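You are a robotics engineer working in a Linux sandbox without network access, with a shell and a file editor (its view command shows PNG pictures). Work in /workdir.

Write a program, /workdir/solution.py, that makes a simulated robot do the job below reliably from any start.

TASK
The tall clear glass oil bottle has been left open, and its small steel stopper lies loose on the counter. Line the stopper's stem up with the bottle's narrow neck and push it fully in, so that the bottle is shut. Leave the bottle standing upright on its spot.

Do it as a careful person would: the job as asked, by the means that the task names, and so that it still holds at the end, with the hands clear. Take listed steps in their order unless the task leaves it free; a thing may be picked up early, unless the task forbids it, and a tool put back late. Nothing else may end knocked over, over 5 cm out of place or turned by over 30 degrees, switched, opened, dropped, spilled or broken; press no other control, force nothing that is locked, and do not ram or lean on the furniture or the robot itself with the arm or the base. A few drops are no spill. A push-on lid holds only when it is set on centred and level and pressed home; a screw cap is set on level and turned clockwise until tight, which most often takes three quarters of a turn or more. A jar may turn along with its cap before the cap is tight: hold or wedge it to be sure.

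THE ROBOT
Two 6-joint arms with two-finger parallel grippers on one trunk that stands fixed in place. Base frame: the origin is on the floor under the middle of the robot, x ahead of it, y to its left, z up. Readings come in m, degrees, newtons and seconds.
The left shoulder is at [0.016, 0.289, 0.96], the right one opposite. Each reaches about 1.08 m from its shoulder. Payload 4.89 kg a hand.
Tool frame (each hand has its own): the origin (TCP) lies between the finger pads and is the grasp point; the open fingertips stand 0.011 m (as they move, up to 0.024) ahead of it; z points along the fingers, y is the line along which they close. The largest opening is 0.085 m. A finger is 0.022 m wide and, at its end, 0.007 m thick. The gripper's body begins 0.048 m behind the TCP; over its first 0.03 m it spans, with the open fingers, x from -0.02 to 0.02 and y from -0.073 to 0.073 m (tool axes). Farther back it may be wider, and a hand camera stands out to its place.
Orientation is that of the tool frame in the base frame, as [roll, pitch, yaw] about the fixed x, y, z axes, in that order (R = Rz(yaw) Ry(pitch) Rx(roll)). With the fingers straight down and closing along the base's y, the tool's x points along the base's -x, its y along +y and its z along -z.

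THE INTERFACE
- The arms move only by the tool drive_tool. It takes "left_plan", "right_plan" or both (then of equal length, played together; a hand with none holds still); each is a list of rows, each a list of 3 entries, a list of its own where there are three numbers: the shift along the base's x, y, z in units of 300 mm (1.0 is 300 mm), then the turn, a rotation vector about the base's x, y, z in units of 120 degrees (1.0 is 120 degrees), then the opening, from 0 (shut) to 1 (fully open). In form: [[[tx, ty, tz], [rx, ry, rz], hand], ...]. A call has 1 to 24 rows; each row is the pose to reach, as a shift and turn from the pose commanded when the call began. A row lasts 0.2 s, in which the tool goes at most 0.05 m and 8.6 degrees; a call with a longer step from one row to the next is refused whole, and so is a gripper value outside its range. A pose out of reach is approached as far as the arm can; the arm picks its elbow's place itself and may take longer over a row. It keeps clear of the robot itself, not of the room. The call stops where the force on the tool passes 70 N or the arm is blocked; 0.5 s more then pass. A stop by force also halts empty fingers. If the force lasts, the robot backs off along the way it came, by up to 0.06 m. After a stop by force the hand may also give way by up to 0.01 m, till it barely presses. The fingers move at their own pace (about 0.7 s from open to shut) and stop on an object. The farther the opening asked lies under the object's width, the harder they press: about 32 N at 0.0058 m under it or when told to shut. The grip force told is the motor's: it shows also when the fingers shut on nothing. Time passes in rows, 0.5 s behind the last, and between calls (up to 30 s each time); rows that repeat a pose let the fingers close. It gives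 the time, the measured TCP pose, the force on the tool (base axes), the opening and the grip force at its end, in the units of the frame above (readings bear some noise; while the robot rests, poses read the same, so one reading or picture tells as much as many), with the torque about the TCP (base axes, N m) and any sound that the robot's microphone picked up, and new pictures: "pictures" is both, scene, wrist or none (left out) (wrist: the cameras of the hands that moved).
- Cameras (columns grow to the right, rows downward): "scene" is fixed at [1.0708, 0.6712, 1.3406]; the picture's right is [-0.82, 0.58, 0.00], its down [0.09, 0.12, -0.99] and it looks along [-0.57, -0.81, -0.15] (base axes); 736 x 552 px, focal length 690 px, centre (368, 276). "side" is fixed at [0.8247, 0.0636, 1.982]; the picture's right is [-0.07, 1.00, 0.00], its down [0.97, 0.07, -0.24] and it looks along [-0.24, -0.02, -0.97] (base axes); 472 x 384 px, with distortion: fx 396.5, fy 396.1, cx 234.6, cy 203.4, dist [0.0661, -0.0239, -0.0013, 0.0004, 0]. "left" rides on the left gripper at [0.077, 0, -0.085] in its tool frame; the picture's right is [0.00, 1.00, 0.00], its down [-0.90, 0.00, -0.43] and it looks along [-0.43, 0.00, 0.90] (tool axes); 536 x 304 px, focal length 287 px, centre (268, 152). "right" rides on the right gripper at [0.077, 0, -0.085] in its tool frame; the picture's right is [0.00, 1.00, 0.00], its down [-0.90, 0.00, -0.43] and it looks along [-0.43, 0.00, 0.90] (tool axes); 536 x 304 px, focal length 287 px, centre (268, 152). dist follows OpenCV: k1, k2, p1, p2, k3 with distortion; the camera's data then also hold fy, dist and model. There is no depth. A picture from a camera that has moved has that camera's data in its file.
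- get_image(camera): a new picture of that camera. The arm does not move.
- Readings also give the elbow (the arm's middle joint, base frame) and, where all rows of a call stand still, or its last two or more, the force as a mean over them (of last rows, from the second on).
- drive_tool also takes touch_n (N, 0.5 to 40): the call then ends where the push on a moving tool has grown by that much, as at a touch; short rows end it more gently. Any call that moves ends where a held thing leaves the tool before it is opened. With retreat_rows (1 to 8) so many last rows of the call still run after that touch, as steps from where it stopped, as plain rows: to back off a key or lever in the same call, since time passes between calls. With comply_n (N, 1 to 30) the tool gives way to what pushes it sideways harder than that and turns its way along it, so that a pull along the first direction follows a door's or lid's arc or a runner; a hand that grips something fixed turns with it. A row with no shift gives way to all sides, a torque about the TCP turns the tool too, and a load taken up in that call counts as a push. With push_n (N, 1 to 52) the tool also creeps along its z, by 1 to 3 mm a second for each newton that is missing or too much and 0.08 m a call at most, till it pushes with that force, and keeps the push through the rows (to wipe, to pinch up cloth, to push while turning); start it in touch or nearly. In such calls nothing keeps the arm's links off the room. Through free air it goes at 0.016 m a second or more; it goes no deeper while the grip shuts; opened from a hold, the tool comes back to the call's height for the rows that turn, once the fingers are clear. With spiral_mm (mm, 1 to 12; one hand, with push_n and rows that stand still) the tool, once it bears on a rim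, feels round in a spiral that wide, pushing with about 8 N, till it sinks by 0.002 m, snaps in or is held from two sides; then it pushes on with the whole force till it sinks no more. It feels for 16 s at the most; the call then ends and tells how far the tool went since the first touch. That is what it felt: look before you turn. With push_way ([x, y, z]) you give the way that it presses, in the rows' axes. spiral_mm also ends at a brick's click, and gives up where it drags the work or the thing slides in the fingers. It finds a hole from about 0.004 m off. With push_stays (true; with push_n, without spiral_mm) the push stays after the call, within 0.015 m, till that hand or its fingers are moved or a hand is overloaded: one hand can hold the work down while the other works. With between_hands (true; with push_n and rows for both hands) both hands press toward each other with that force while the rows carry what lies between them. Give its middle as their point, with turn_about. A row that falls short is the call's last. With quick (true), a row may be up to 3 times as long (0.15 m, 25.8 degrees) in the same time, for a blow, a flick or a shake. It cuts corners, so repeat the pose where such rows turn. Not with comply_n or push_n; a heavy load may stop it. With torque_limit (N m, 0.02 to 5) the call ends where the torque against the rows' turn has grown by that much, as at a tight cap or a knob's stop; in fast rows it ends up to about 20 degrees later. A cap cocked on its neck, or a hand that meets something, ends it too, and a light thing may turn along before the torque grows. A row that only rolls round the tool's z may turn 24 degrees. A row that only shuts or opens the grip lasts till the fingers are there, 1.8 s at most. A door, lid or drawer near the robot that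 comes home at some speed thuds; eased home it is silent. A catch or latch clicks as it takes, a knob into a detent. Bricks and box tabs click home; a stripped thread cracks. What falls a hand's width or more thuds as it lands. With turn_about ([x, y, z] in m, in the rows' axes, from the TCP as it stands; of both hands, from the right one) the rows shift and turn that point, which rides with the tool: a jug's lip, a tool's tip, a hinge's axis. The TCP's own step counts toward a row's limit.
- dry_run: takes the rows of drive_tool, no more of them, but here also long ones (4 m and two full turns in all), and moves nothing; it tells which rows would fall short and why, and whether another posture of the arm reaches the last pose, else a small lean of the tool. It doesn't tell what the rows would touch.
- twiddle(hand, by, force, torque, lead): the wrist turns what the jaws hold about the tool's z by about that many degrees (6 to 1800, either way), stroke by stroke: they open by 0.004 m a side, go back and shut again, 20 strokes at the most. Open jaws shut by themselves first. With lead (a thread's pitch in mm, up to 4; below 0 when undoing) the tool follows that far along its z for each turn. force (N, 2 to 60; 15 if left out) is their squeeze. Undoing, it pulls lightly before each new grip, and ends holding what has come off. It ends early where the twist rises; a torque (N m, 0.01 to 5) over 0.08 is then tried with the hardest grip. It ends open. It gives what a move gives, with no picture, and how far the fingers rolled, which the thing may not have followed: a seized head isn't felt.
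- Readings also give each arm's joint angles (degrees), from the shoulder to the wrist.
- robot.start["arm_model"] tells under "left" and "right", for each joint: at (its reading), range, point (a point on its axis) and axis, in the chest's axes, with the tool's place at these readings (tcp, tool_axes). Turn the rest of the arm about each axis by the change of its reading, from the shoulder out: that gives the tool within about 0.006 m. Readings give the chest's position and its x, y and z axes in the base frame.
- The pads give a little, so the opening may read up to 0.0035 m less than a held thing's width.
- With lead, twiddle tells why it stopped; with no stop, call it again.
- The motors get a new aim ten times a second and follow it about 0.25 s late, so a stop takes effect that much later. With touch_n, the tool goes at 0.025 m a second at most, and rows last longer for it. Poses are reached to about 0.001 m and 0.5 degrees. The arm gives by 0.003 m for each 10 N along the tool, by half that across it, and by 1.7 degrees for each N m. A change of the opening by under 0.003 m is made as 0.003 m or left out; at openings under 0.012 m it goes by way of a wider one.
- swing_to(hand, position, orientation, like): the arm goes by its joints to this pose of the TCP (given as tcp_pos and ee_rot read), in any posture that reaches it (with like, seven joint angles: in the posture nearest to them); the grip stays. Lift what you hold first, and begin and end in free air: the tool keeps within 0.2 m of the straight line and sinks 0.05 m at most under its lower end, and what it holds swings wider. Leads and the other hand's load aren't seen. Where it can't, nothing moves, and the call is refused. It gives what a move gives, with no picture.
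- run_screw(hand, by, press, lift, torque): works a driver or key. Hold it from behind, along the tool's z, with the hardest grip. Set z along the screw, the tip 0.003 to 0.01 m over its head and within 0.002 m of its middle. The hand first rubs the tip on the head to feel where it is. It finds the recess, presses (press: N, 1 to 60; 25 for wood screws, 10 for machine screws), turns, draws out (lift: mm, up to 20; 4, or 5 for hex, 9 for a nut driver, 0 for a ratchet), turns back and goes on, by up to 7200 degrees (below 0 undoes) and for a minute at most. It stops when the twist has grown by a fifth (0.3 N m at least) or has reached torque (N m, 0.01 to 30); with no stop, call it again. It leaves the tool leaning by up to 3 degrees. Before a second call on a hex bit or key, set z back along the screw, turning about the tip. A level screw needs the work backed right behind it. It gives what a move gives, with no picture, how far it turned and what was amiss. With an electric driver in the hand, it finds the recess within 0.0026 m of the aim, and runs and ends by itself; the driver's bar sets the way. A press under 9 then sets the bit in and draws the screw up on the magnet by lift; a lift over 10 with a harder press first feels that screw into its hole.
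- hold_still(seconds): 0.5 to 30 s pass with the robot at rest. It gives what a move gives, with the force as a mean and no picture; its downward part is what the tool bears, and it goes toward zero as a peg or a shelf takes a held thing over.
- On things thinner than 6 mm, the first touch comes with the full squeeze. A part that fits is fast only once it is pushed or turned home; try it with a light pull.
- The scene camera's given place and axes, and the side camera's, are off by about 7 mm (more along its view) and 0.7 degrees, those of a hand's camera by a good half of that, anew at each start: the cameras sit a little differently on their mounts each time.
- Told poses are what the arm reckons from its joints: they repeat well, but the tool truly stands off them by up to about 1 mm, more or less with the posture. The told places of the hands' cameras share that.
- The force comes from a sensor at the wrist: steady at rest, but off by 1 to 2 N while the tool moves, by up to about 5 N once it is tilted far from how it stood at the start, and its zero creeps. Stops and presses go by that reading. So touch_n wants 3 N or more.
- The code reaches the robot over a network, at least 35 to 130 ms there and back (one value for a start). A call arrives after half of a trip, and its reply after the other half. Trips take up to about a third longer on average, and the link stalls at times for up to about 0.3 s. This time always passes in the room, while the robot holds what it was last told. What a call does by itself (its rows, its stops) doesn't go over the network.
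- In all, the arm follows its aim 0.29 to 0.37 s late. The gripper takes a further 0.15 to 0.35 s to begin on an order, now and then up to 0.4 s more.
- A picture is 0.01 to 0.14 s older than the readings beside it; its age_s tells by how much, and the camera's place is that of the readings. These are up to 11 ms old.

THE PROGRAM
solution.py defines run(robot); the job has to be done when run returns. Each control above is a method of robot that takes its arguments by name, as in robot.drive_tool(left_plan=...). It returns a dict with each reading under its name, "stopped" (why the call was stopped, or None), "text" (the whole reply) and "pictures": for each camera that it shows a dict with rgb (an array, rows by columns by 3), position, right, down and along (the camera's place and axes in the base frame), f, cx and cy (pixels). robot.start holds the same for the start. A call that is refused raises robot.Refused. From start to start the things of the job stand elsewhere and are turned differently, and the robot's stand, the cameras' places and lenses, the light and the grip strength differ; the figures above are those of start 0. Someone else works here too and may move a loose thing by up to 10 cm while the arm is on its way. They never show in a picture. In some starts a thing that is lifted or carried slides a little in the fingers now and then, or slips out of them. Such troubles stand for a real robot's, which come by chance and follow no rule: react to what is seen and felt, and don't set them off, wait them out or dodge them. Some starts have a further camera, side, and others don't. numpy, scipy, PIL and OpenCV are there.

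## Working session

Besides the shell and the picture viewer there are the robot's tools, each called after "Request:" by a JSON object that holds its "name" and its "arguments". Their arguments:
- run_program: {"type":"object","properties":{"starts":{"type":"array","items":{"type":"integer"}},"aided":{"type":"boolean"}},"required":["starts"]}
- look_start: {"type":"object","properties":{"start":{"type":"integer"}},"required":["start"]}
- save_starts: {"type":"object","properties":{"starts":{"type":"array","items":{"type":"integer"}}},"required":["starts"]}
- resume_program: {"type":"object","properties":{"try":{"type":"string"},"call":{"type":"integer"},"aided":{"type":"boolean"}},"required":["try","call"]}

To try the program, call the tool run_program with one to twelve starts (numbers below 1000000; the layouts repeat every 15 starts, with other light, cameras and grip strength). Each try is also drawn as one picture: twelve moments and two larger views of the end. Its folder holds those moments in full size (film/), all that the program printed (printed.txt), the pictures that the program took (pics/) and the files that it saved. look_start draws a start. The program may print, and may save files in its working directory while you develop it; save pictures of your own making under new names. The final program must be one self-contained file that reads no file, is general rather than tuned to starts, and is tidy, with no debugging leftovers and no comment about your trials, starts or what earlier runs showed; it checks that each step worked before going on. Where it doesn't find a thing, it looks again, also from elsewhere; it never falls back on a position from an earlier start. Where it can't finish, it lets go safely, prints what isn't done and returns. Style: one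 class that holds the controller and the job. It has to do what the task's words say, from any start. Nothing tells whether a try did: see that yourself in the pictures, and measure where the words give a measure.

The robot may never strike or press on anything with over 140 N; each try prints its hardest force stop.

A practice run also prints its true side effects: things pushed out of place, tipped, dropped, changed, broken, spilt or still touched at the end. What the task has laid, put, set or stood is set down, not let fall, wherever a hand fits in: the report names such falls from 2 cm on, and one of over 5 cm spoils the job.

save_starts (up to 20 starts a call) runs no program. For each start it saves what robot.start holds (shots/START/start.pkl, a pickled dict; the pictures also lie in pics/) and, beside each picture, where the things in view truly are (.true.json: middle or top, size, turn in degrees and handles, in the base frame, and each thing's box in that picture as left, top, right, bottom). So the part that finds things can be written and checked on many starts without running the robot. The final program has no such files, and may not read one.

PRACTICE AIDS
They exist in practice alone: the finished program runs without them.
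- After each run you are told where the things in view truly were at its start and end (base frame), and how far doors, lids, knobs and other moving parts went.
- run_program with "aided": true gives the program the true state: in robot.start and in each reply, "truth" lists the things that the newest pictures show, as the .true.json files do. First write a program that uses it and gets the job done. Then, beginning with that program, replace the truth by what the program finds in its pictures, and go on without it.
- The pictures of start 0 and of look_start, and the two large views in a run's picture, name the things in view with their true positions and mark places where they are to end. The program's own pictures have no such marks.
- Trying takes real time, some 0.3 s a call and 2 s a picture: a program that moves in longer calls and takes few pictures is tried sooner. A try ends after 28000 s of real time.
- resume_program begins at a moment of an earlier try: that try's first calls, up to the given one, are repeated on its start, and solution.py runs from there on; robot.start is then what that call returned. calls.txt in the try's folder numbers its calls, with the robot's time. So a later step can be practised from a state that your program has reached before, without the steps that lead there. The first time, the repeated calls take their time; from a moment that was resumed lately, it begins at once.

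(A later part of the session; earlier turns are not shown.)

Request:
{"name": "run_program", "arguments": {"starts": [16,17,18,19,20,21,22,23,24,25,26,27], "aided": true}}

```text
start 16: the program ran to its end; ended at 102 s after 60 calls; force stops 0; side effects: none; picture: runs/015_start16/film.png
truly, at the start (base frame, m): glass oil bottle middle [0.95, 0.02, 1.048], turned -42.0 degrees
truly, at the end (base frame, m): glass oil bottle middle [0.95, 0.02, 1.048], turned -42.0 degrees; oil bottle stopper middle [0.95, 0.02, 1.197], turned -100.0 degrees; cooling rack middle [1.155, 0.11, 0.923], turned -90.0 degrees; kitchen scale tare button middle [1.049, -0.285, 0.933], slid to -0.0 (shut 0.0, open 0.002); kitchen scale middle [1.135, -0.23, 0.923], turned -90.0 degrees
truly, parts that move: cutlery drawer slides from 0 (shut) to 420 (open) mm: 0 at the start, 0 to 0 on the way, 0 at the end; kitchen scale tare button slides from 0 (shut) to 2 (open) mm: -0 at the start, -0 to -0 on the way, -0 at the end; linen drawer slides from 0 (shut) to 420 (open) mm: 0 at the start, 0 to 0 on the way, 0 at the end
8 [ 2.4  0.9 -7. ]

start 17: the program ran to its end; ended at 90 s after 45 calls; force stops 0; side effects: none; picture: runs/015_start17/film.png
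truly, at the start (base frame, m): glass oil bottle middle [0.877, 0.16, 1.048], turned 86.0 degrees
truly, at the end (base frame, m): glass oil bottle middle [0.877, 0.16, 1.048], turned 86.0 degrees; oil bottle stopper middle [0.877, 0.16, 1.197], turned -95.0 degrees; cooling rack middle [1.105, 0.11, 0.923], turned -90.0 degrees
truly, parts that move: kitchen scale tare button slides from 0 (shut) to 2 (open) mm: -0 at the start, -0 to -0 on the way, -0 at the end; cutlery drawer slides from 0 (shut) to 420 (open) mm: 0 at the start, 0 to 0 on the way, 0 at the end; linen drawer slides from 0 (shut) to 420 (open) mm: 0 at the start, 0 to 0 on the way, 0 at the end
1 [ 0.3 -1.3 -6.8]

start 18: the program ran to its end; ended at 76 s after 45 calls; force stops 0; side effects: none; picture: runs/015_start18/film.png
truly, at the start (base frame, m): glass oil bottle middle [0.915, 0.135, 1.048], turned 110.0 degrees
truly, at the end (base frame, m): glass oil bottle middle [0.915, 0.135, 1.048], turned 110.0 degrees; oil bottle stopper middle [0.915, 0.135, 1.197], turned -94.0 degrees; cooling rack middle [1.155, 0.11, 0.923], turned -90.0 degrees
truly, parts that move: cutlery drawer slides from 0 (shut) to 420 (open) mm: 0 at the start, 0 to 0 on the way, 0 at the end; kitchen scale tare button slides from 0 (shut) to 2 (open) mm: -0 at the start, -0 to -0 on the way, -0 at the end; linen drawer slides from 0 (shut) to 420 (open) mm: 0 at the start, 0 to 0 on the way, 0 at the end
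1 [ 0.1 -0.9 -6.1]

start 19: the program ran to its end; ended at 70 s after 45 calls; force stops 0; side effects: none; picture: runs/015_start19/film.png
truly, at the start (base frame, m): glass oil bottle middle [0.923, 0.187, 1.048], turned -172.0 degrees
truly, at the end (base frame, m): glass oil bottle middle [0.923, 0.187, 1.048], turned -172.0 degrees; oil bottle stopper middle [0.923, 0.187, 1.197], turned -95.0 degrees; cooling rack middle [1.155, 0.11, 0.923], turned -90.0 degrees
truly, parts that move: cutlery drawer slides from 0 (shut) to 420 (open) mm: 0 at the start, 0 to 0 on the way, 0 at the end; kitchen scale tare button slides from 0 (shut) to 2 (open) mm: -0 at the start, -0 to -0 on the way, -0 at the end
1 [ 0.1 -0.7 -6.8]

start 20: the program ran to its end; ended at 92 s after 65 calls; force stops 0; side effects: oil bottle/cap is still touched; picture: runs/015_start20/film.png
truly, at the start (base frame, m): glass oil bottle middle [0.874, 0.131, 1.048], turned 130.0 degrees
truly, at the end (base frame, m): glass oil bottle middle [0.875, 0.131, 1.048], turned 130.0 degrees; oil bottle stopper middle [0.875, 0.128, 1.213], turned -95.0 degrees; cooling rack middle [1.105, 0.11, 0.923], turned -90.0 degrees
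truly, parts that move: kitchen scale tare button slides from 0 (shut) to 2 (open) mm: -0 at the start, -0 to -0 on the way, -0 at the end; cutlery drawer slides from 0 (shut) to 420 (open) mm: 0 at the start, 0 to 0 on the way, 0 at the end; linen drawer slides from 0 (shut) to 420 (open) mm: 0 at the start, 0 to 0 on the way, 0 at the end
14 [ 1.6  0.1 12.1]

start 21: the program ran to its end; ended at 74 s after 47 calls; force stops 0; side effects: none; picture: runs/015_start21/film.png
truly, at the start (base frame, m): glass oil bottle middle [0.927, 0.078, 1.048], turned -116.0 degrees
truly, at the end (base frame, m): glass oil bottle middle [0.927, 0.078, 1.048], turned -116.0 degrees; oil bottle stopper middle [0.927, 0.078, 1.197], turned -95.0 degrees; cooling rack middle [1.155, 0.06, 0.923], turned -90.0 degrees
truly, parts that move: cutlery drawer slides from 0 (shut) to 420 (open) mm: 0 at the start, 0 to 0 on the way, 0 at the end; kitchen scale tare button slides from 0 (shut) to 2 (open) mm: -0 at the start, -0 to -0 on the way, -0 at the end
the right camera can't get a view
the left camera can't get a view
1 [-0.  -0.4 -6.8]

start 22: the program ran to its end; ended at 79 s after 47 calls; force stops 0; side effects: none; picture: runs/015_start22/film.png
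truly, at the start (base frame, m): glass oil bottle middle [0.892, 0.182, 1.048], turned -16.0 degrees
truly, at the end (base frame, m): glass oil bottle middle [0.892, 0.182, 1.048], turned -16.0 degrees; oil bottle stopper middle [0.892, 0.182, 1.197], turned -95.0 degrees; cooling rack middle [1.105, 0.11, 0.923], turned -90.0 degrees
truly, parts that move: kitchen scale tare button slides from 0 (shut) to 2 (open) mm: -0 at the start, -0 to -0 on the way, -0 at the end; cutlery drawer slides from 0 (shut) to 420 (open) mm: 0 at the start, 0 to 0 on the way, 0 at the end; linen drawer slides from 0 (shut) to 420 (open) mm: 0 at the start, 0 to 0 on the way, 0 at the end
the left camera can't get a view
the right camera can't get a view
1 [ 0.2 -0.3 -7. ]

start 23: the program ran to its end; ended at 67 s after 45 calls; force stops 0; side effects: none; picture: runs/015_start23/film.png
truly, at the start (base frame, m): glass oil bottle middle [0.868, 0.06, 1.048], turned 160.0 degrees
truly, at the end (base frame, m): glass oil bottle middle [0.868, 0.06, 1.048], turned 160.0 degrees; oil bottle stopper middle [0.868, 0.06, 1.197], turned -115.0 degrees; cooling rack middle [1.105, 0.11, 0.923], turned -90.0 degrees; kitchen scale tare button middle [0.999, -0.285, 0.933], slid to -0.0 (shut 0.0, open 0.002)
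truly, parts that move: kitchen scale tare button slides from 0 (shut) to 2 (open) mm: -0 at the start, -0 to -0 on the way, -0 at the end; cutlery drawer slides from 0 (shut) to 420 (open) mm: 0 at the start, 0 to 0 on the way, 0 at the end
1 [-0.1 -0.6 -6.5]

start 24: the program ran to its end; ended at 82 s after 46 calls; force stops 0; side effects: none; picture: runs/015_start24/film.png
truly, at the start (base frame, m): glass oil bottle middle [0.952, 0.051, 1.048], turned -59.0 degrees
truly, at the end (base frame, m): glass oil bottle middle [0.952, 0.051, 1.048], turned -59.0 degrees; oil bottle stopper middle [0.952, 0.051, 1.197], turned -95.0 degrees; cooling rack middle [1.155, 0.11, 0.923], turned -90.0 degrees; kitchen scale tare button middle [1.049, -0.285, 0.933], slid to -0.0 (shut 0.0, open 0.002); kitchen scale middle [1.135, -0.23, 0.923], turned -90.0 degrees
truly, parts that move: cutlery drawer slides from 0 (shut) to 420 (open) mm: 0 at the start, 0 to 0 on the way, 0 at the end; kitchen scale tare button slides from 0 (shut) to 2 (open) mm: -0 at the start, -0 to -0 on the way, -0 at the end; linen drawer slides from 0 (shut) to 420 (open) mm: 0 at the start, 0 to 0 on the way, 0 at the end
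1 [-0.1 -0.5 -7.1]

start 25: the program ran to its end; ended at 79 s after 46 calls; force stops 0; side effects: none; picture: runs/015_start25/film.png
truly, at the start (base frame, m): glass oil bottle middle [0.933, 0.002, 1.048], turned 110.0 degrees
truly, at the end (base frame, m): glass oil bottle middle [0.933, 0.002, 1.048], turned 110.0 degrees; oil bottle stopper middle [0.933, 0.002, 1.197], turned -95.0 degrees; cooling rack middle [1.155, 0.06, 0.923], turned -90.0 degrees; kitchen scale tare button middle [1.049, -0.335, 0.933], slid to -0.0 (shut 0.0, open 0.002); kitchen scale middle [1.135, -0.28, 0.923], turned -90.0 degrees
truly, parts that move: cutlery drawer slides from 0 (shut) to 420 (open) mm: 0 at the start, 0 to 0 on the way, 0 at the end; kitchen scale tare button slides from 0 (shut) to 2 (open) mm: -0 at the start, -0 to -0 on the way, -0 at the end; linen drawer slides from 0 (shut) to 420 (open) mm: 0 at the start, 0 to 0 on the way, 0 at the end
1 [-0.3  0.2 -7. ]

start 26: the program ran to its end; ended at 72 s after 45 calls; force stops 0; side effects: none; picture: runs/015_start26/film.png
truly, at the start (base frame, m): glass oil bottle middle [0.979, 0.01, 1.048], turned -87.0 degrees
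truly, at the end (base frame, m): glass oil bottle middle [0.979, 0.01, 1.048], turned -87.0 degrees; oil bottle stopper middle [0.979, 0.01, 1.197], turned -86.0 degrees; kitchen scale tare button middle [1.049, -0.285, 0.933], slid to -0.0 (shut 0.0, open 0.002); kitchen scale middle [1.135, -0.23, 0.923], turned -90.0 degrees; cooling rack middle [1.155, 0.11, 0.923], turned -90.0 degrees
truly, parts that move: cutlery drawer slides from 0 (shut) to 420 (open) mm: 0 at the start, 0 to 0 on the way, 0 at the end; kitchen scale tare button slides from 0 (shut) to 2 (open) mm: -0 at the start, -0 to -0 on the way, -0 at the end
1 [ 0.6  0.5 -6.7]

start 27: the program ran to its end; ended at 91 s after 64 calls; force stops 0; side effects: oil bottle/cap is still touched; picture: runs/015_start27/film.png
truly, at the start (base frame, m): glass oil bottle middle [0.905, 0.188, 1.048], turned 83.0 degrees
truly, at the end (base frame, m): glass oil bottle middle [0.905, 0.188, 1.048], turned 83.0 degrees; oil bottle stopper middle [0.907, 0.188, 1.198], turned -95.0 degrees; cooling rack middle [1.105, 0.11, 0.923], turned -90.0 degrees
truly, parts that move: kitchen scale tare button slides from 0 (shut) to 2 (open) mm: -0 at the start, -0 to -0 on the way, -0 at the end; cutlery drawer slides from 0 (shut) to 420 (open) mm: 0 at the start, 0 to 0 on the way, 0 at the end; linen drawer slides from 0 (shut) to 420 (open) mm: 0 at the start, 0 to 0 on the way, 0 at the end
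14 [ 1.1 -0.3 -1. ]
```

```bash
cd /workdir; ls; ls dev; wc -l dev/main.py
```

```text
dev
pics
runs
shots
solution.py
start0
base0.py
base1.py
build.sh
calib.pkl
cam.py
e1.py
e2.py
e3.py
e4.py
e5.py
e6.py
e7.py
e8.py
kin.py
lv.py
main.py
mont.py
off.py
right.png
scene.png
side.png
t_bot.py
t_fing.py
t_geo.py
t_plan.py
t_side.py
v.py
vis.py
vis0.py
wrap.py
z.png
z.py
z2.png
772 dev/main.py
```

```bash
cd /workdir; sed -n 1,420p dev/main.py
```

```text
"""Shut the oil bottle: pick up its steel stopper, line it up with the neck and press it home.

One hand carries the stopper; the other hand's camera watches stopper and neck from the side.
Things are found by fitting their outlines to the pictures. Lengths are in m, angles in degrees.
"""
from types import SimpleNamespace

import cv2
import numpy as np
from scipy.spatial.distance import cdist
from scipy.spatial.transform import Rotation

OTHER = {"left": "right", "right": "left"}
INWARD = {"left": -1, "right": 1}
UP = np.array([0.0, 0.0, 1.0])

# The counter: its height, and the part of it that is searched.
COUNTER = 0.914
COUNTER_X = (0.62, 1.30)
COUNTER_Y = (-0.60, 0.60)

# The bottle: radius over height, and the steel ring under its lip.
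BOTTLE_HEIGHT = 0.268
NECK_RADIUS = 0.0117
BOTTLE_PROFILE = ([0.0, 0.14, 0.202, BOTTLE_HEIGHT], [0.030, 0.030, NECK_RADIUS, NECK_RADIUS])
RING_RADIUS, RING_DROP = 0.0135, 0.021

# The stopper: a hollow cap with a bent spout. Its frame lies in the middle of the cap, with z
# toward the spout and x the way the spout bends.
CAP_RADIUS, TOP_RADIUS, MOUTH_RADIUS, CAP_HEIGHT = 0.0149, 0.0141, 0.0125, 0.0205
SPOUT_RADIUS = 0.00285
SPOUT = np.array([[0, 0, CAP_HEIGHT / 2], [0, 0, 0.0318], [0.0084, 0, 0.0518]])
SEATED_DEPTH = 0.0165
HOVER = 0.025

# The hand.
FULL_OPENING = 0.085
READY = 0.65
FINGER_REACH, FINGER_HALF_WIDTH = 0.024, 0.011
FINGER_BALLS = 5


def unit(vectors):
    return vectors / np.maximum(np.linalg.norm(vectors, axis=-1, keepdims=True), 1e-9)


def dot(a, b):
    return np.sum(a * b, axis=-1, keepdims=True)


def angle(a, b):
    return np.degrees(np.arccos(np.clip(dot(unit(a), unit(b))[..., 0], -1, 1)))


def combinations(*ranges):
    return [grid.ravel() for grid in np.meshgrid(*ranges, indexing="ij")]


def frames(heading, tilt, roll):
    """Frames whose z leans from the vertical by tilt toward heading, rolled about that z."""
    angles = np.stack(np.broadcast_arrays(heading, tilt, roll), axis=-1)
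    return Rotation.from_euler("ZYZ", angles, degrees=True).as_matrix()


def climb(score, start, spread, rounds=8, count=160):
    """Maximise a score that rates many guesses at once (cross-entropy method)."""
    rng = np.random.default_rng(0)
    best = mean = np.array(start, float)
    cov = np.diag(np.square(spread))
    for _ in range(rounds):
        guesses = rng.multivariate_normal(mean, cov, count, method="eigh", check_valid="ignore")
        guesses[0] = best
        scores = score(guesses)
        elite = guesses[np.argsort(-scores)[:count // 8]]
        cov = 0.3 * cov + 0.7 * (elite - mean).T @ (elite - mean) / len(elite)
        best, mean = elite[0], elite.mean(axis=0)
    return best, scores.max()


class BottleCloser:
    """The controller and the job. A step that doesn't work out raises RuntimeError."""

    def __init__(self, robot):
        self.robot = robot
        self.state = robot.start
        self.opening = dict.fromkeys(OTHER, 1.0)
        self.lens = {}
        for hand in OTHER:
            picture, (tcp, rot) = robot.start["pictures"][hand], self.pose(hand)
            axes = np.array([picture["right"], picture["down"], picture["along"]]).T
            self.lens[hand] = SimpleNamespace(
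                place=(picture["position"] - tcp) @ rot, axes=rot.T @ axes, error=np.zeros(3))
        self.lip = None
        self.stations = {}
        self.first_views = []
        self.free_spot = None
        self.tried = []
        self.grip = None

    # ---------------------------------------------------------------- arm model

    def pose(self, hand):
        rot = Rotation.from_euler("xyz", self.state[f"{hand}_ee_rot"], degrees=True)
        return np.array(self.state[f"{hand}_tcp_pos"]), rot.as_matrix()

    def joints(self, hand):
        return np.array(self.state[f"{hand}_joint angles"])

    def limits(self, hand):
        """The joints' ranges, less a margin, with the elbow and the wrist never stretched."""
        low, high = np.array(self.robot.start["arm_model"][hand]["range"]).T
        low, high = np.minimum(low + 4, high), np.maximum(high - 4, low)
        low[3], low[5], high[5] = 14, 14, 166
        return low, high

    def chain(self, hand, joints):
        """The tool's place and axes, and the joints' points and axes, for many postures."""
        start = self.robot.start
        model = start["arm_model"][hand]
        rot = np.tile(np.transpose(start["chest axes"]), (len(joints), 1, 1))
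        origin = np.array(start["chest position"])
        points, axes = [], []
        for point, axis, turn in zip(model["point"], model["axis"], (joints - model["at"]).T):
            points.append(origin + rot @ point)
            axes.append(rot @ axis)
            rot = rot @ Rotation.from_rotvec(np.outer(turn, axis), degrees=True).as_matrix()
            origin = points[-1] - rot @ point
        return (origin + rot @ model["tcp"], rot @ np.transpose(model["tool_axes"]),
                np.stack(points, axis=1), np.stack(axes, axis=1))

    def solve(self, hand, tcps, rots):
        """Postures for many tool poses, and which of them are truly reached."""
        low, high = self.limits(hand)
        joints = np.tile([20.0, 25, 0, 80, 130, 90, 0], (len(tcps), 1))
        for _ in range(16):
            tcp, rot, points, axes = self.chain(hand, joints)
            error = np.hstack([tcps - tcp, 0.3 * (rots[:, :, 2] - rot[:, :, 2])])
            rates = np.concatenate([np.cross(axes, tcp[:, None] - points),
                                    0.3 * np.cross(axes, rot[:, None, :, 2])], axis=2)
            normal = rates @ rates.transpose(0, 2, 1) + 1e-4 * np.eye(7)
            step = np.degrees(np.linalg.solve(normal, rates @ error[..., None])[..., 0])
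            step /= np.maximum(1, np.abs(step).max(axis=1, keepdims=True) / 25)
            joints = np.clip(joints + step, low, high)
        roll = Rotation.from_matrix(rots @ rot.transpose(0, 2, 1)).as_rotvec(degrees=True)
        joints[:, 6] += dot(roll, axes[:, 6])[:, 0]
        return joints, (np.linalg.norm(error, axis=1) < 1e-3) & (np.abs(joints[:, 6]) < high[6])

    def balls(self, hand, joints, opening):
        """Balls that cover the fingers (they come first), the rest of the hand and the arm."""
        half = opening * FULL_OPENING / 2
        tool = [(0, 0, 0.010, 0.018)]
        for y, z, radius in ((half + 0.002, 0.010, 0.013), (half + 0.004, -0.012, 0.014),
                             (half / 2 + 0.028, -0.038, 0.018), (half / 4 + 0.045, -0.068, 0.020),
                             (0.022, -0.072, 0.024)):
            tool += [(0, y, z, radius), (0, -y, z, radius)]
        tool += [(0, 0, z, 0.042) for z in (-0.11, -0.15, -0.19)]
        tool += [(0.08, 0, -0.10, 0.032), (0.05, 0, -0.11, 0.02), (0, 0, -0.242, 0.058)]
        tool = np.array(tool)
        tcp, rot, points, _ = self.chain(hand, joints)
        centres = [tcp[:, None] + tool[:, :3] @ rot.transpose(0, 2, 1)]
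        for a, b, count in ((3, 4, 6), (4, 5, 2), (5, 6, 1)):
            share = np.arange(count)[:, None] / count
            centres.append(points[:, None, a] * (1 - share) + points[:, None, b] * share)
        return np.concatenate(centres, axis=1), np.r_[tool[:, 3], np.full(9, 0.058)]

    def gaps(self, hand, joints, opening):
        """Free room round each ball: to the counter, to the bottle and to the other arm."""
        centres, radii = self.balls(hand, joints, opening)
        level = COUNTER + (BOTTLE_HEIGHT if self.lip is None else 0)
        counter = np.maximum(centres[..., 2] - level, COUNTER_X[0] - centres[..., 0])
        bottle = np.ones_like(counter)
        if self.lip is not None:
            offset = centres - self.lip
            glass = np.interp(offset[..., 2] + BOTTLE_HEIGHT - radii / 2, *BOTTLE_PROFILE)
            aside = np.maximum(np.linalg.norm(offset[..., :2], axis=-1) - glass, 0)
            bottle = np.hypot(aside, np.maximum(offset[..., 2], 0))
        other = OTHER[hand]
        theirs, their_radii = self.balls(other, self.joints(other)[None], self.opening[other])
        arm = (cdist(centres.reshape(-1, 3), theirs[0]) - their_radii).min(axis=1) - 0.01
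        return np.stack([counter, bottle, arm.reshape(counter.shape)], axis=-1) - radii[:, None]

    # ---------------------------------------------------------------- motion

    def drive(self, hand, rows, **options):
        """Play rows of shift and turn; tell whether they ran to their end."""
        plan = [[(shift / 0.3).tolist(), (turn / 120).tolist(), self.opening[hand]]
                for shift, turn in rows]
        self.state = self.robot.drive_tool(**{f"{hand}_plan": plan}, **options)
        return not self.state["stopped"]

    def shift(self, hand, offset, turn=np.zeros(3), step=0.02, **options):
        count = int(max(np.linalg.norm(offset) / step, np.linalg.norm(turn) / 4)) + 1
        shares = np.linspace(0, 1, min(count, 24) + 1)[1:]
        return self.drive(hand, [(offset * s, turn * s) for s in shares], **options)

    def move(self, hand, tcp, rot, **options):
        """Go straight to a pose near by."""
        now, now_rot = self.pose(hand)
        turn = Rotation.from_matrix(rot @ now_rot.T).as_rotvec(degrees=True)
        return self.shift(hand, tcp - now, turn, **options)

    def set_fingers(self, hand, opening):
        self.opening[hand] = opening
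        self.shift(hand, np.zeros(3))

    def route(self, hand, goal):
        """A short curve through joint space from the present posture to goal that stays clear."""
        start, opening = self.joints(hand), self.opening[hand]
        low, high = self.limits(hand)

        def curves(bends, count):
            t = np.linspace(0, 1, count)[:, None]
            first = np.clip((2 * start + goal) / 3 + bends[:, :7], low, high)[:, None]
            second = np.clip((start + 2 * goal) / 3 + bends[:, 7:], low, high)[:, None]
            return (1 - t) ** 3 * start + 3 * t * (1 - t) * ((1 - t) * first + t * second) + t ** 3 * goal

        def room(paths):
            gaps = self.gaps(hand, paths.reshape(-1, 7), opening)
            return gaps.min(axis=1).reshape(len(paths), -1, 3)

        wanted = np.minimum([0.04, 0.025, 0.025], room(np.array([[start, goal]]))[0].min(axis=0))

        def merit(bends):
            paths = curves(bends, 24)
            tcps = self.chain(hand, paths.reshape(-1, 7))[0].reshape(len(paths), -1, 3)
            length = np.linalg.norm(np.diff(tcps, axis=1), axis=2).sum(axis=1)
            lack = np.maximum(wanted - room(paths), 0).sum(axis=2)
            return -length - 3e-4 * np.linalg.norm(bends, axis=1) - 30 * lack.max(axis=1) - lack.sum(axis=1)

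        for spread in (0, 10, 25, 45):
            bends = np.zeros(14)
            if spread:
                bends = climb(merit, bends, np.full(14, spread), rounds=10, count=128)[0]
            path = curves(bends[None], 300)
            if np.all(room(path)[0].min(axis=0) > wanted - np.maximum(0.25 * wanted, 0.003)):
                return path[0]
        raise RuntimeError(f"there is no clear way for the {hand} arm")

    def travel(self, hand, goal, step=0.035):
        """Take the arm through free air to the posture goal."""
        tcps, rots, _, _ = self.chain(hand, self.route(hand, goal))
        turns = Rotation.from_matrix(rots[1:] @ rots[:-1].transpose(0, 2, 1)).magnitude()
        rows = np.cumsum(np.maximum(np.linalg.norm(np.diff(tcps, axis=0), axis=1) / step,
                                    np.degrees(turns) / 6))
        marks = 1 + np.searchsorted(rows, np.linspace(0, rows[-1], int(rows[-1]) + 2)[1:])
        for part in np.array_split(marks, (len(marks) + 23) // 24):
            now, now_rot = self.pose(hand)
            turns = Rotation.from_matrix(rots[part] @ now_rot.T).as_rotvec(degrees=True)
            if not self.drive(hand, zip(tcps[part] - now, turns)):
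                raise RuntimeError(f"the {hand} arm was {self.state['stopped']}")
        if np.linalg.norm(self.pose(hand)[0] - tcps[-1]) > 0.01:
            raise RuntimeError(f"the {hand} arm fell short of its goal")

    def aim_camera(self, hand, target, heading, dip, distance, unlike=None):
        """Point a hand's camera at target from as near the wanted direction as the arm allows.

        With unlike, the direction has to differ from that of an earlier view.
        """
        headings, dips, distances, rolls = combinations(
            heading + np.arange(-50, 51, 10), dip + np.arange(-20, 21, 10),
            distance * np.array([1, 1.2, 1.5]), np.arange(0, 360, 45))
        cameras = frames(headings, 90 + dips, rolls)
        sights = cameras[:, :, 2]
        rots = cameras @ self.lens[hand].axes.T
        eyes = target - distances[:, None] * sights
        joints, usable = self.solve(hand, eyes - rots @ self.lens[hand].place, rots)
        usable &= self.gaps(hand, joints, self.opening[hand]).min(axis=(1, 2)) > 0.02
        if unlike is not None:
            usable &= angle(sights, target - unlike.eye) > 28
        if self.lip is not None and np.linalg.norm((target - self.lip)[:2]) > 0.035:
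            line = eyes[:, None] + np.linspace(0, 1, 30)[:, None] * (target - eyes)[:, None] - self.lip
            usable &= ~np.any((np.linalg.norm(line[..., :2], axis=2) < 0.045) & (line[..., 2] < 0), axis=1)
        cost = (np.abs(headings - heading) + 1.5 * np.abs(dips - dip) + 80 * (distances / distance - 1)
                + 15 * np.abs(np.cos(np.radians(rolls))) + 0.05 * np.abs(joints - self.joints(hand)).max(axis=1))
        if not usable.any():
            raise RuntimeError(f"the {hand} camera can't get a view")
        self.travel(hand, joints[usable][cost[usable].argmin()])
        return self.picture(hand)

    # ---------------------------------------------------------------- pictures

    def picture(self, camera):
        shot = self.robot.get_image(camera=camera)["pictures"][camera]
        eye = np.array(shot["position"])
        if camera in OTHER:
            eye = eye + self.pose(camera)[1] @ self.lens[camera].error
        return self.view(shot, eye)

    @staticmethod
    def view(shot, eye):
        tone = np.log(shot["rgb"].astype(np.float32) + 20)
        green = cv2.GaussianBlur(tone[..., 1] - (tone[..., 0] + tone[..., 2]) / 2, (0, 0), 0.8)
        return SimpleNamespace(
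            rgb=shot["rgb"], tone=tone, green=green, slopes={}, eye=eye, dist=shot.get("dist"),
            axes=np.array([shot["right"], shot["down"], shot["along"]]),
            focal=np.array([shot["f"], shot.get("fy", shot["f"])]),
            centre=np.array([shot["cx"], shot["cy"]]) - 0.5)

    @staticmethod
    def project(view, points):
        local = (points - view.eye) @ view.axes.T
        flat = local[..., :2] / np.maximum(local[..., 2:], 1e-3)
        if view.dist is not None:
            square = np.minimum(dot(flat, flat), 1.5)
            flat = flat * (1 + view.dist[0] * square + view.dist[1] * square ** 2)
        return (view.centre + view.focal * flat).astype(np.float32)

    @staticmethod
    def sample(image, pixels):
        return cv2.remap(image, pixels, None, cv2.INTER_LINEAR)

    def edges(self, view, points, tangents, blur):
        """How strongly the picture shows an edge at each point, running along its tangent."""
        if blur not in view.slopes:
            smooth = cv2.GaussianBlur(view.tone, (0, 0), blur)
            view.slopes[blur] = [cv2.Sobel(smooth, cv2.CV_32F, *order, scale=blur / 8)
                                 for order in ((1, 0), (0, 1))]
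        pixels = self.project(view, points)
        way = unit(self.project(view, points + 1e-3 * tangents) - pixels)
        dx, dy = (self.sample(slope, pixels) for slope in view.slopes[blur])
        across = np.linalg.norm(dx * way[..., 1:] - dy * way[..., :1], axis=-1)
        along = np.linalg.norm(dx * way[..., :1] + dy * way[..., 1:], axis=-1)
        return np.log1p(np.maximum(across - along, 0) / 0.05)

    @staticmethod
    def tube(eye, starts, ends, radius, count):
        """Points and tangents on the two outlines of many cylinders."""
        axis = unit(ends - starts)[:, None]
        middles = starts[:, None] + np.linspace(0.12, 0.88, count)[:, None] * (ends - starts)[:, None]
        toward = eye - middles - dot(eye - middles, axis) * axis
        lean = np.minimum(radius / np.linalg.norm(toward, axis=-1, keepdims=True), 0.9)
        side = np.cross(axis, unit(toward)) * np.sqrt(1 - lean ** 2)
        points = np.concatenate([middles + radius * (lean * unit(toward) + sign * side)
                                 for sign in (1, -1)], axis=1)
        return points, np.broadcast_to(axis, points.shape)

    @staticmethod
    def hoop(eye, centres, axes, radius, span, count):
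        """Points and tangents on many circles, up to span degrees from their nearest points."""
        near = unit(eye - centres - dot(eye - centres, axes) * axes)[:, None]
        side = np.cross(axes[:, None], near)
        turn = np.radians(np.linspace(-span, span, count))[:, None]
        return (centres[:, None] + radius * (np.cos(turn) * near + np.sin(turn) * side),
                np.cos(turn) * side - np.sin(turn) * near)

    def calibrate(self, hand, views):
        """Find how far a camera sits off its told place, from the open finger pads it shows.

        views holds pairs of a picture and the tool's pose at it.
        """
        x, inner, outer, front, rear = 0.0106, 0.0429, 0.04965, 0.0083, -0.02615
        lines = [((x, inner, rear), (x, inner, front), 14), ((x, outer, rear), (x, outer, front), 8),
                 ((x, inner, front), (x, outer, front), 5), ((x, inner, rear), (x, outer, rear), 6),
                 ((-0.0112, inner, -0.018), (-0.0112, inner, 0.007), 6),
                 ((-0.0072, inner, 0.0111), (0.0076, inner, 0.0111), 5)]
        points = np.concatenate([np.linspace(a, b, count + 2)[1:-1] for a, b, count in lines])
        tangents = np.concatenate([[unit(np.subtract(b, a))] * count for a, b, count in lines])
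        points, tangents = (np.vstack([v, v * [1, -1, 1]]) for v in (points, tangents))

        def match(errors, blur):
            return np.mean([self.edges(view, tcp + (points - errors[:, None]) @ rot.T, tangents @ rot.T, blur)
                            for view, (tcp, rot) in views], axis=(0, 2))

        error, _ = climb(lambda errors: match(errors, 2.0), np.zeros(3), [0.0035] * 3, count=400)
        error, score = climb(lambda errors: match(errors, 0.8), error, [0.0006] * 3)
        if score > 0.8:
            self.lens[hand].error = error
            for view, (_, rot) in views:
                view.eye = view.eye + rot @ error
        return score

    # ---------------------------------------------------------------- the bottle in pictures

    def glass_match(self, views, lips, band, lowest=0.01):
        """How much greener (up to 1) it is just inside than just outside the bottle's outline."""
        heights = np.linspace(lowest, BOTTLE_HEIGHT - 0.003, 24)
        radii = np.interp(heights, *BOTTLE_PROFILE)[:, None]
        axis = lips[:, None] + (heights[:, None] - BOTTLE_HEIGHT) * UP
        steps = []
        for view in views:
            side = unit(np.cross(UP, lips - view.eye))[:, None]
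            for way in (side, -side):
                inside, outside = (self.sample(view.green, self.project(view, axis + way * (radii + d)))
                                   for d in (-band, band))
                steps.append(np.clip((inside - outside) / 0.08, -1, 1))
        return np.mean(steps, axis=(0, 2))

    def find_bottle(self, views):
        """The middle of the bottle's lip and how well it matches, from views of the whole counter."""
        lips = np.column_stack(combinations(np.arange(*COUNTER_X, 0.006), np.arange(*COUNTER_Y, 0.006),
                                            [COUNTER + BOTTLE_HEIGHT]))
        scores = self.glass_match(views, lips, 0.007)
        lip, _ = climb(lambda guesses: self.glass_match(views, guesses, 0.003),
                       lips[scores.argmax()], [0.004, 0.004, 0])
        return lip, scores.max()

    def fit_neck(self, views, guess):
        """The middle of the bottle's lip and how well it matches, from close side views."""
        def match(lips, band, blur):
            up, score = np.broadcast_to(UP, lips.shape), 0
            for view in views:
                rims = [self.hoop(view.eye, lips, up, NECK_RADIUS, 75, 8),
                        self.hoop(view.eye, lips - (RING_DROP - 0.001) * UP, up, RING_RADIUS, 75, 8),
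                        self.hoop(view.eye, lips - (RING_DROP + 0.001) * UP, up, RING_RADIUS, 75, 8),
                        self.tube(view.eye, lips - 0.05 * UP, lips, NECK_RADIUS, 10)]
                score += self.edges(view, *map(np.hstack, zip(*rims)), blur).mean(axis=1) / len(views)
                inside, outside = (self.sample(view.green, self.project(view, rims[0][0] + d * UP))
                                   for d in (-3 * band, 3 * band))
                score += 0.3 * np.clip((inside - outside) / 0.08, -1, 1).mean(axis=1) / len(views)
            return score + self.glass_match(views, lips, band, lowest=0.21)

        lip, _ = climb(lambda lips: match(lips, 0.003, 2.0), guess, [0.006, 0.006, 0.003], count=400)
        return climb(lambda lips: match(lips, 0.001, 0.8), lip, [0.001] * 3)

    # ---------------------------------------------------------------- the stopper in pictures

    def outline(self, eye, centres, rots):
        """Points and tangents on the stopper's edges as seen from eye, for many poses."""
        axes = rots[:, :, 2]
        face = np.sign(dot(eye - centres, axes)) * axes * CAP_HEIGHT / 2
```

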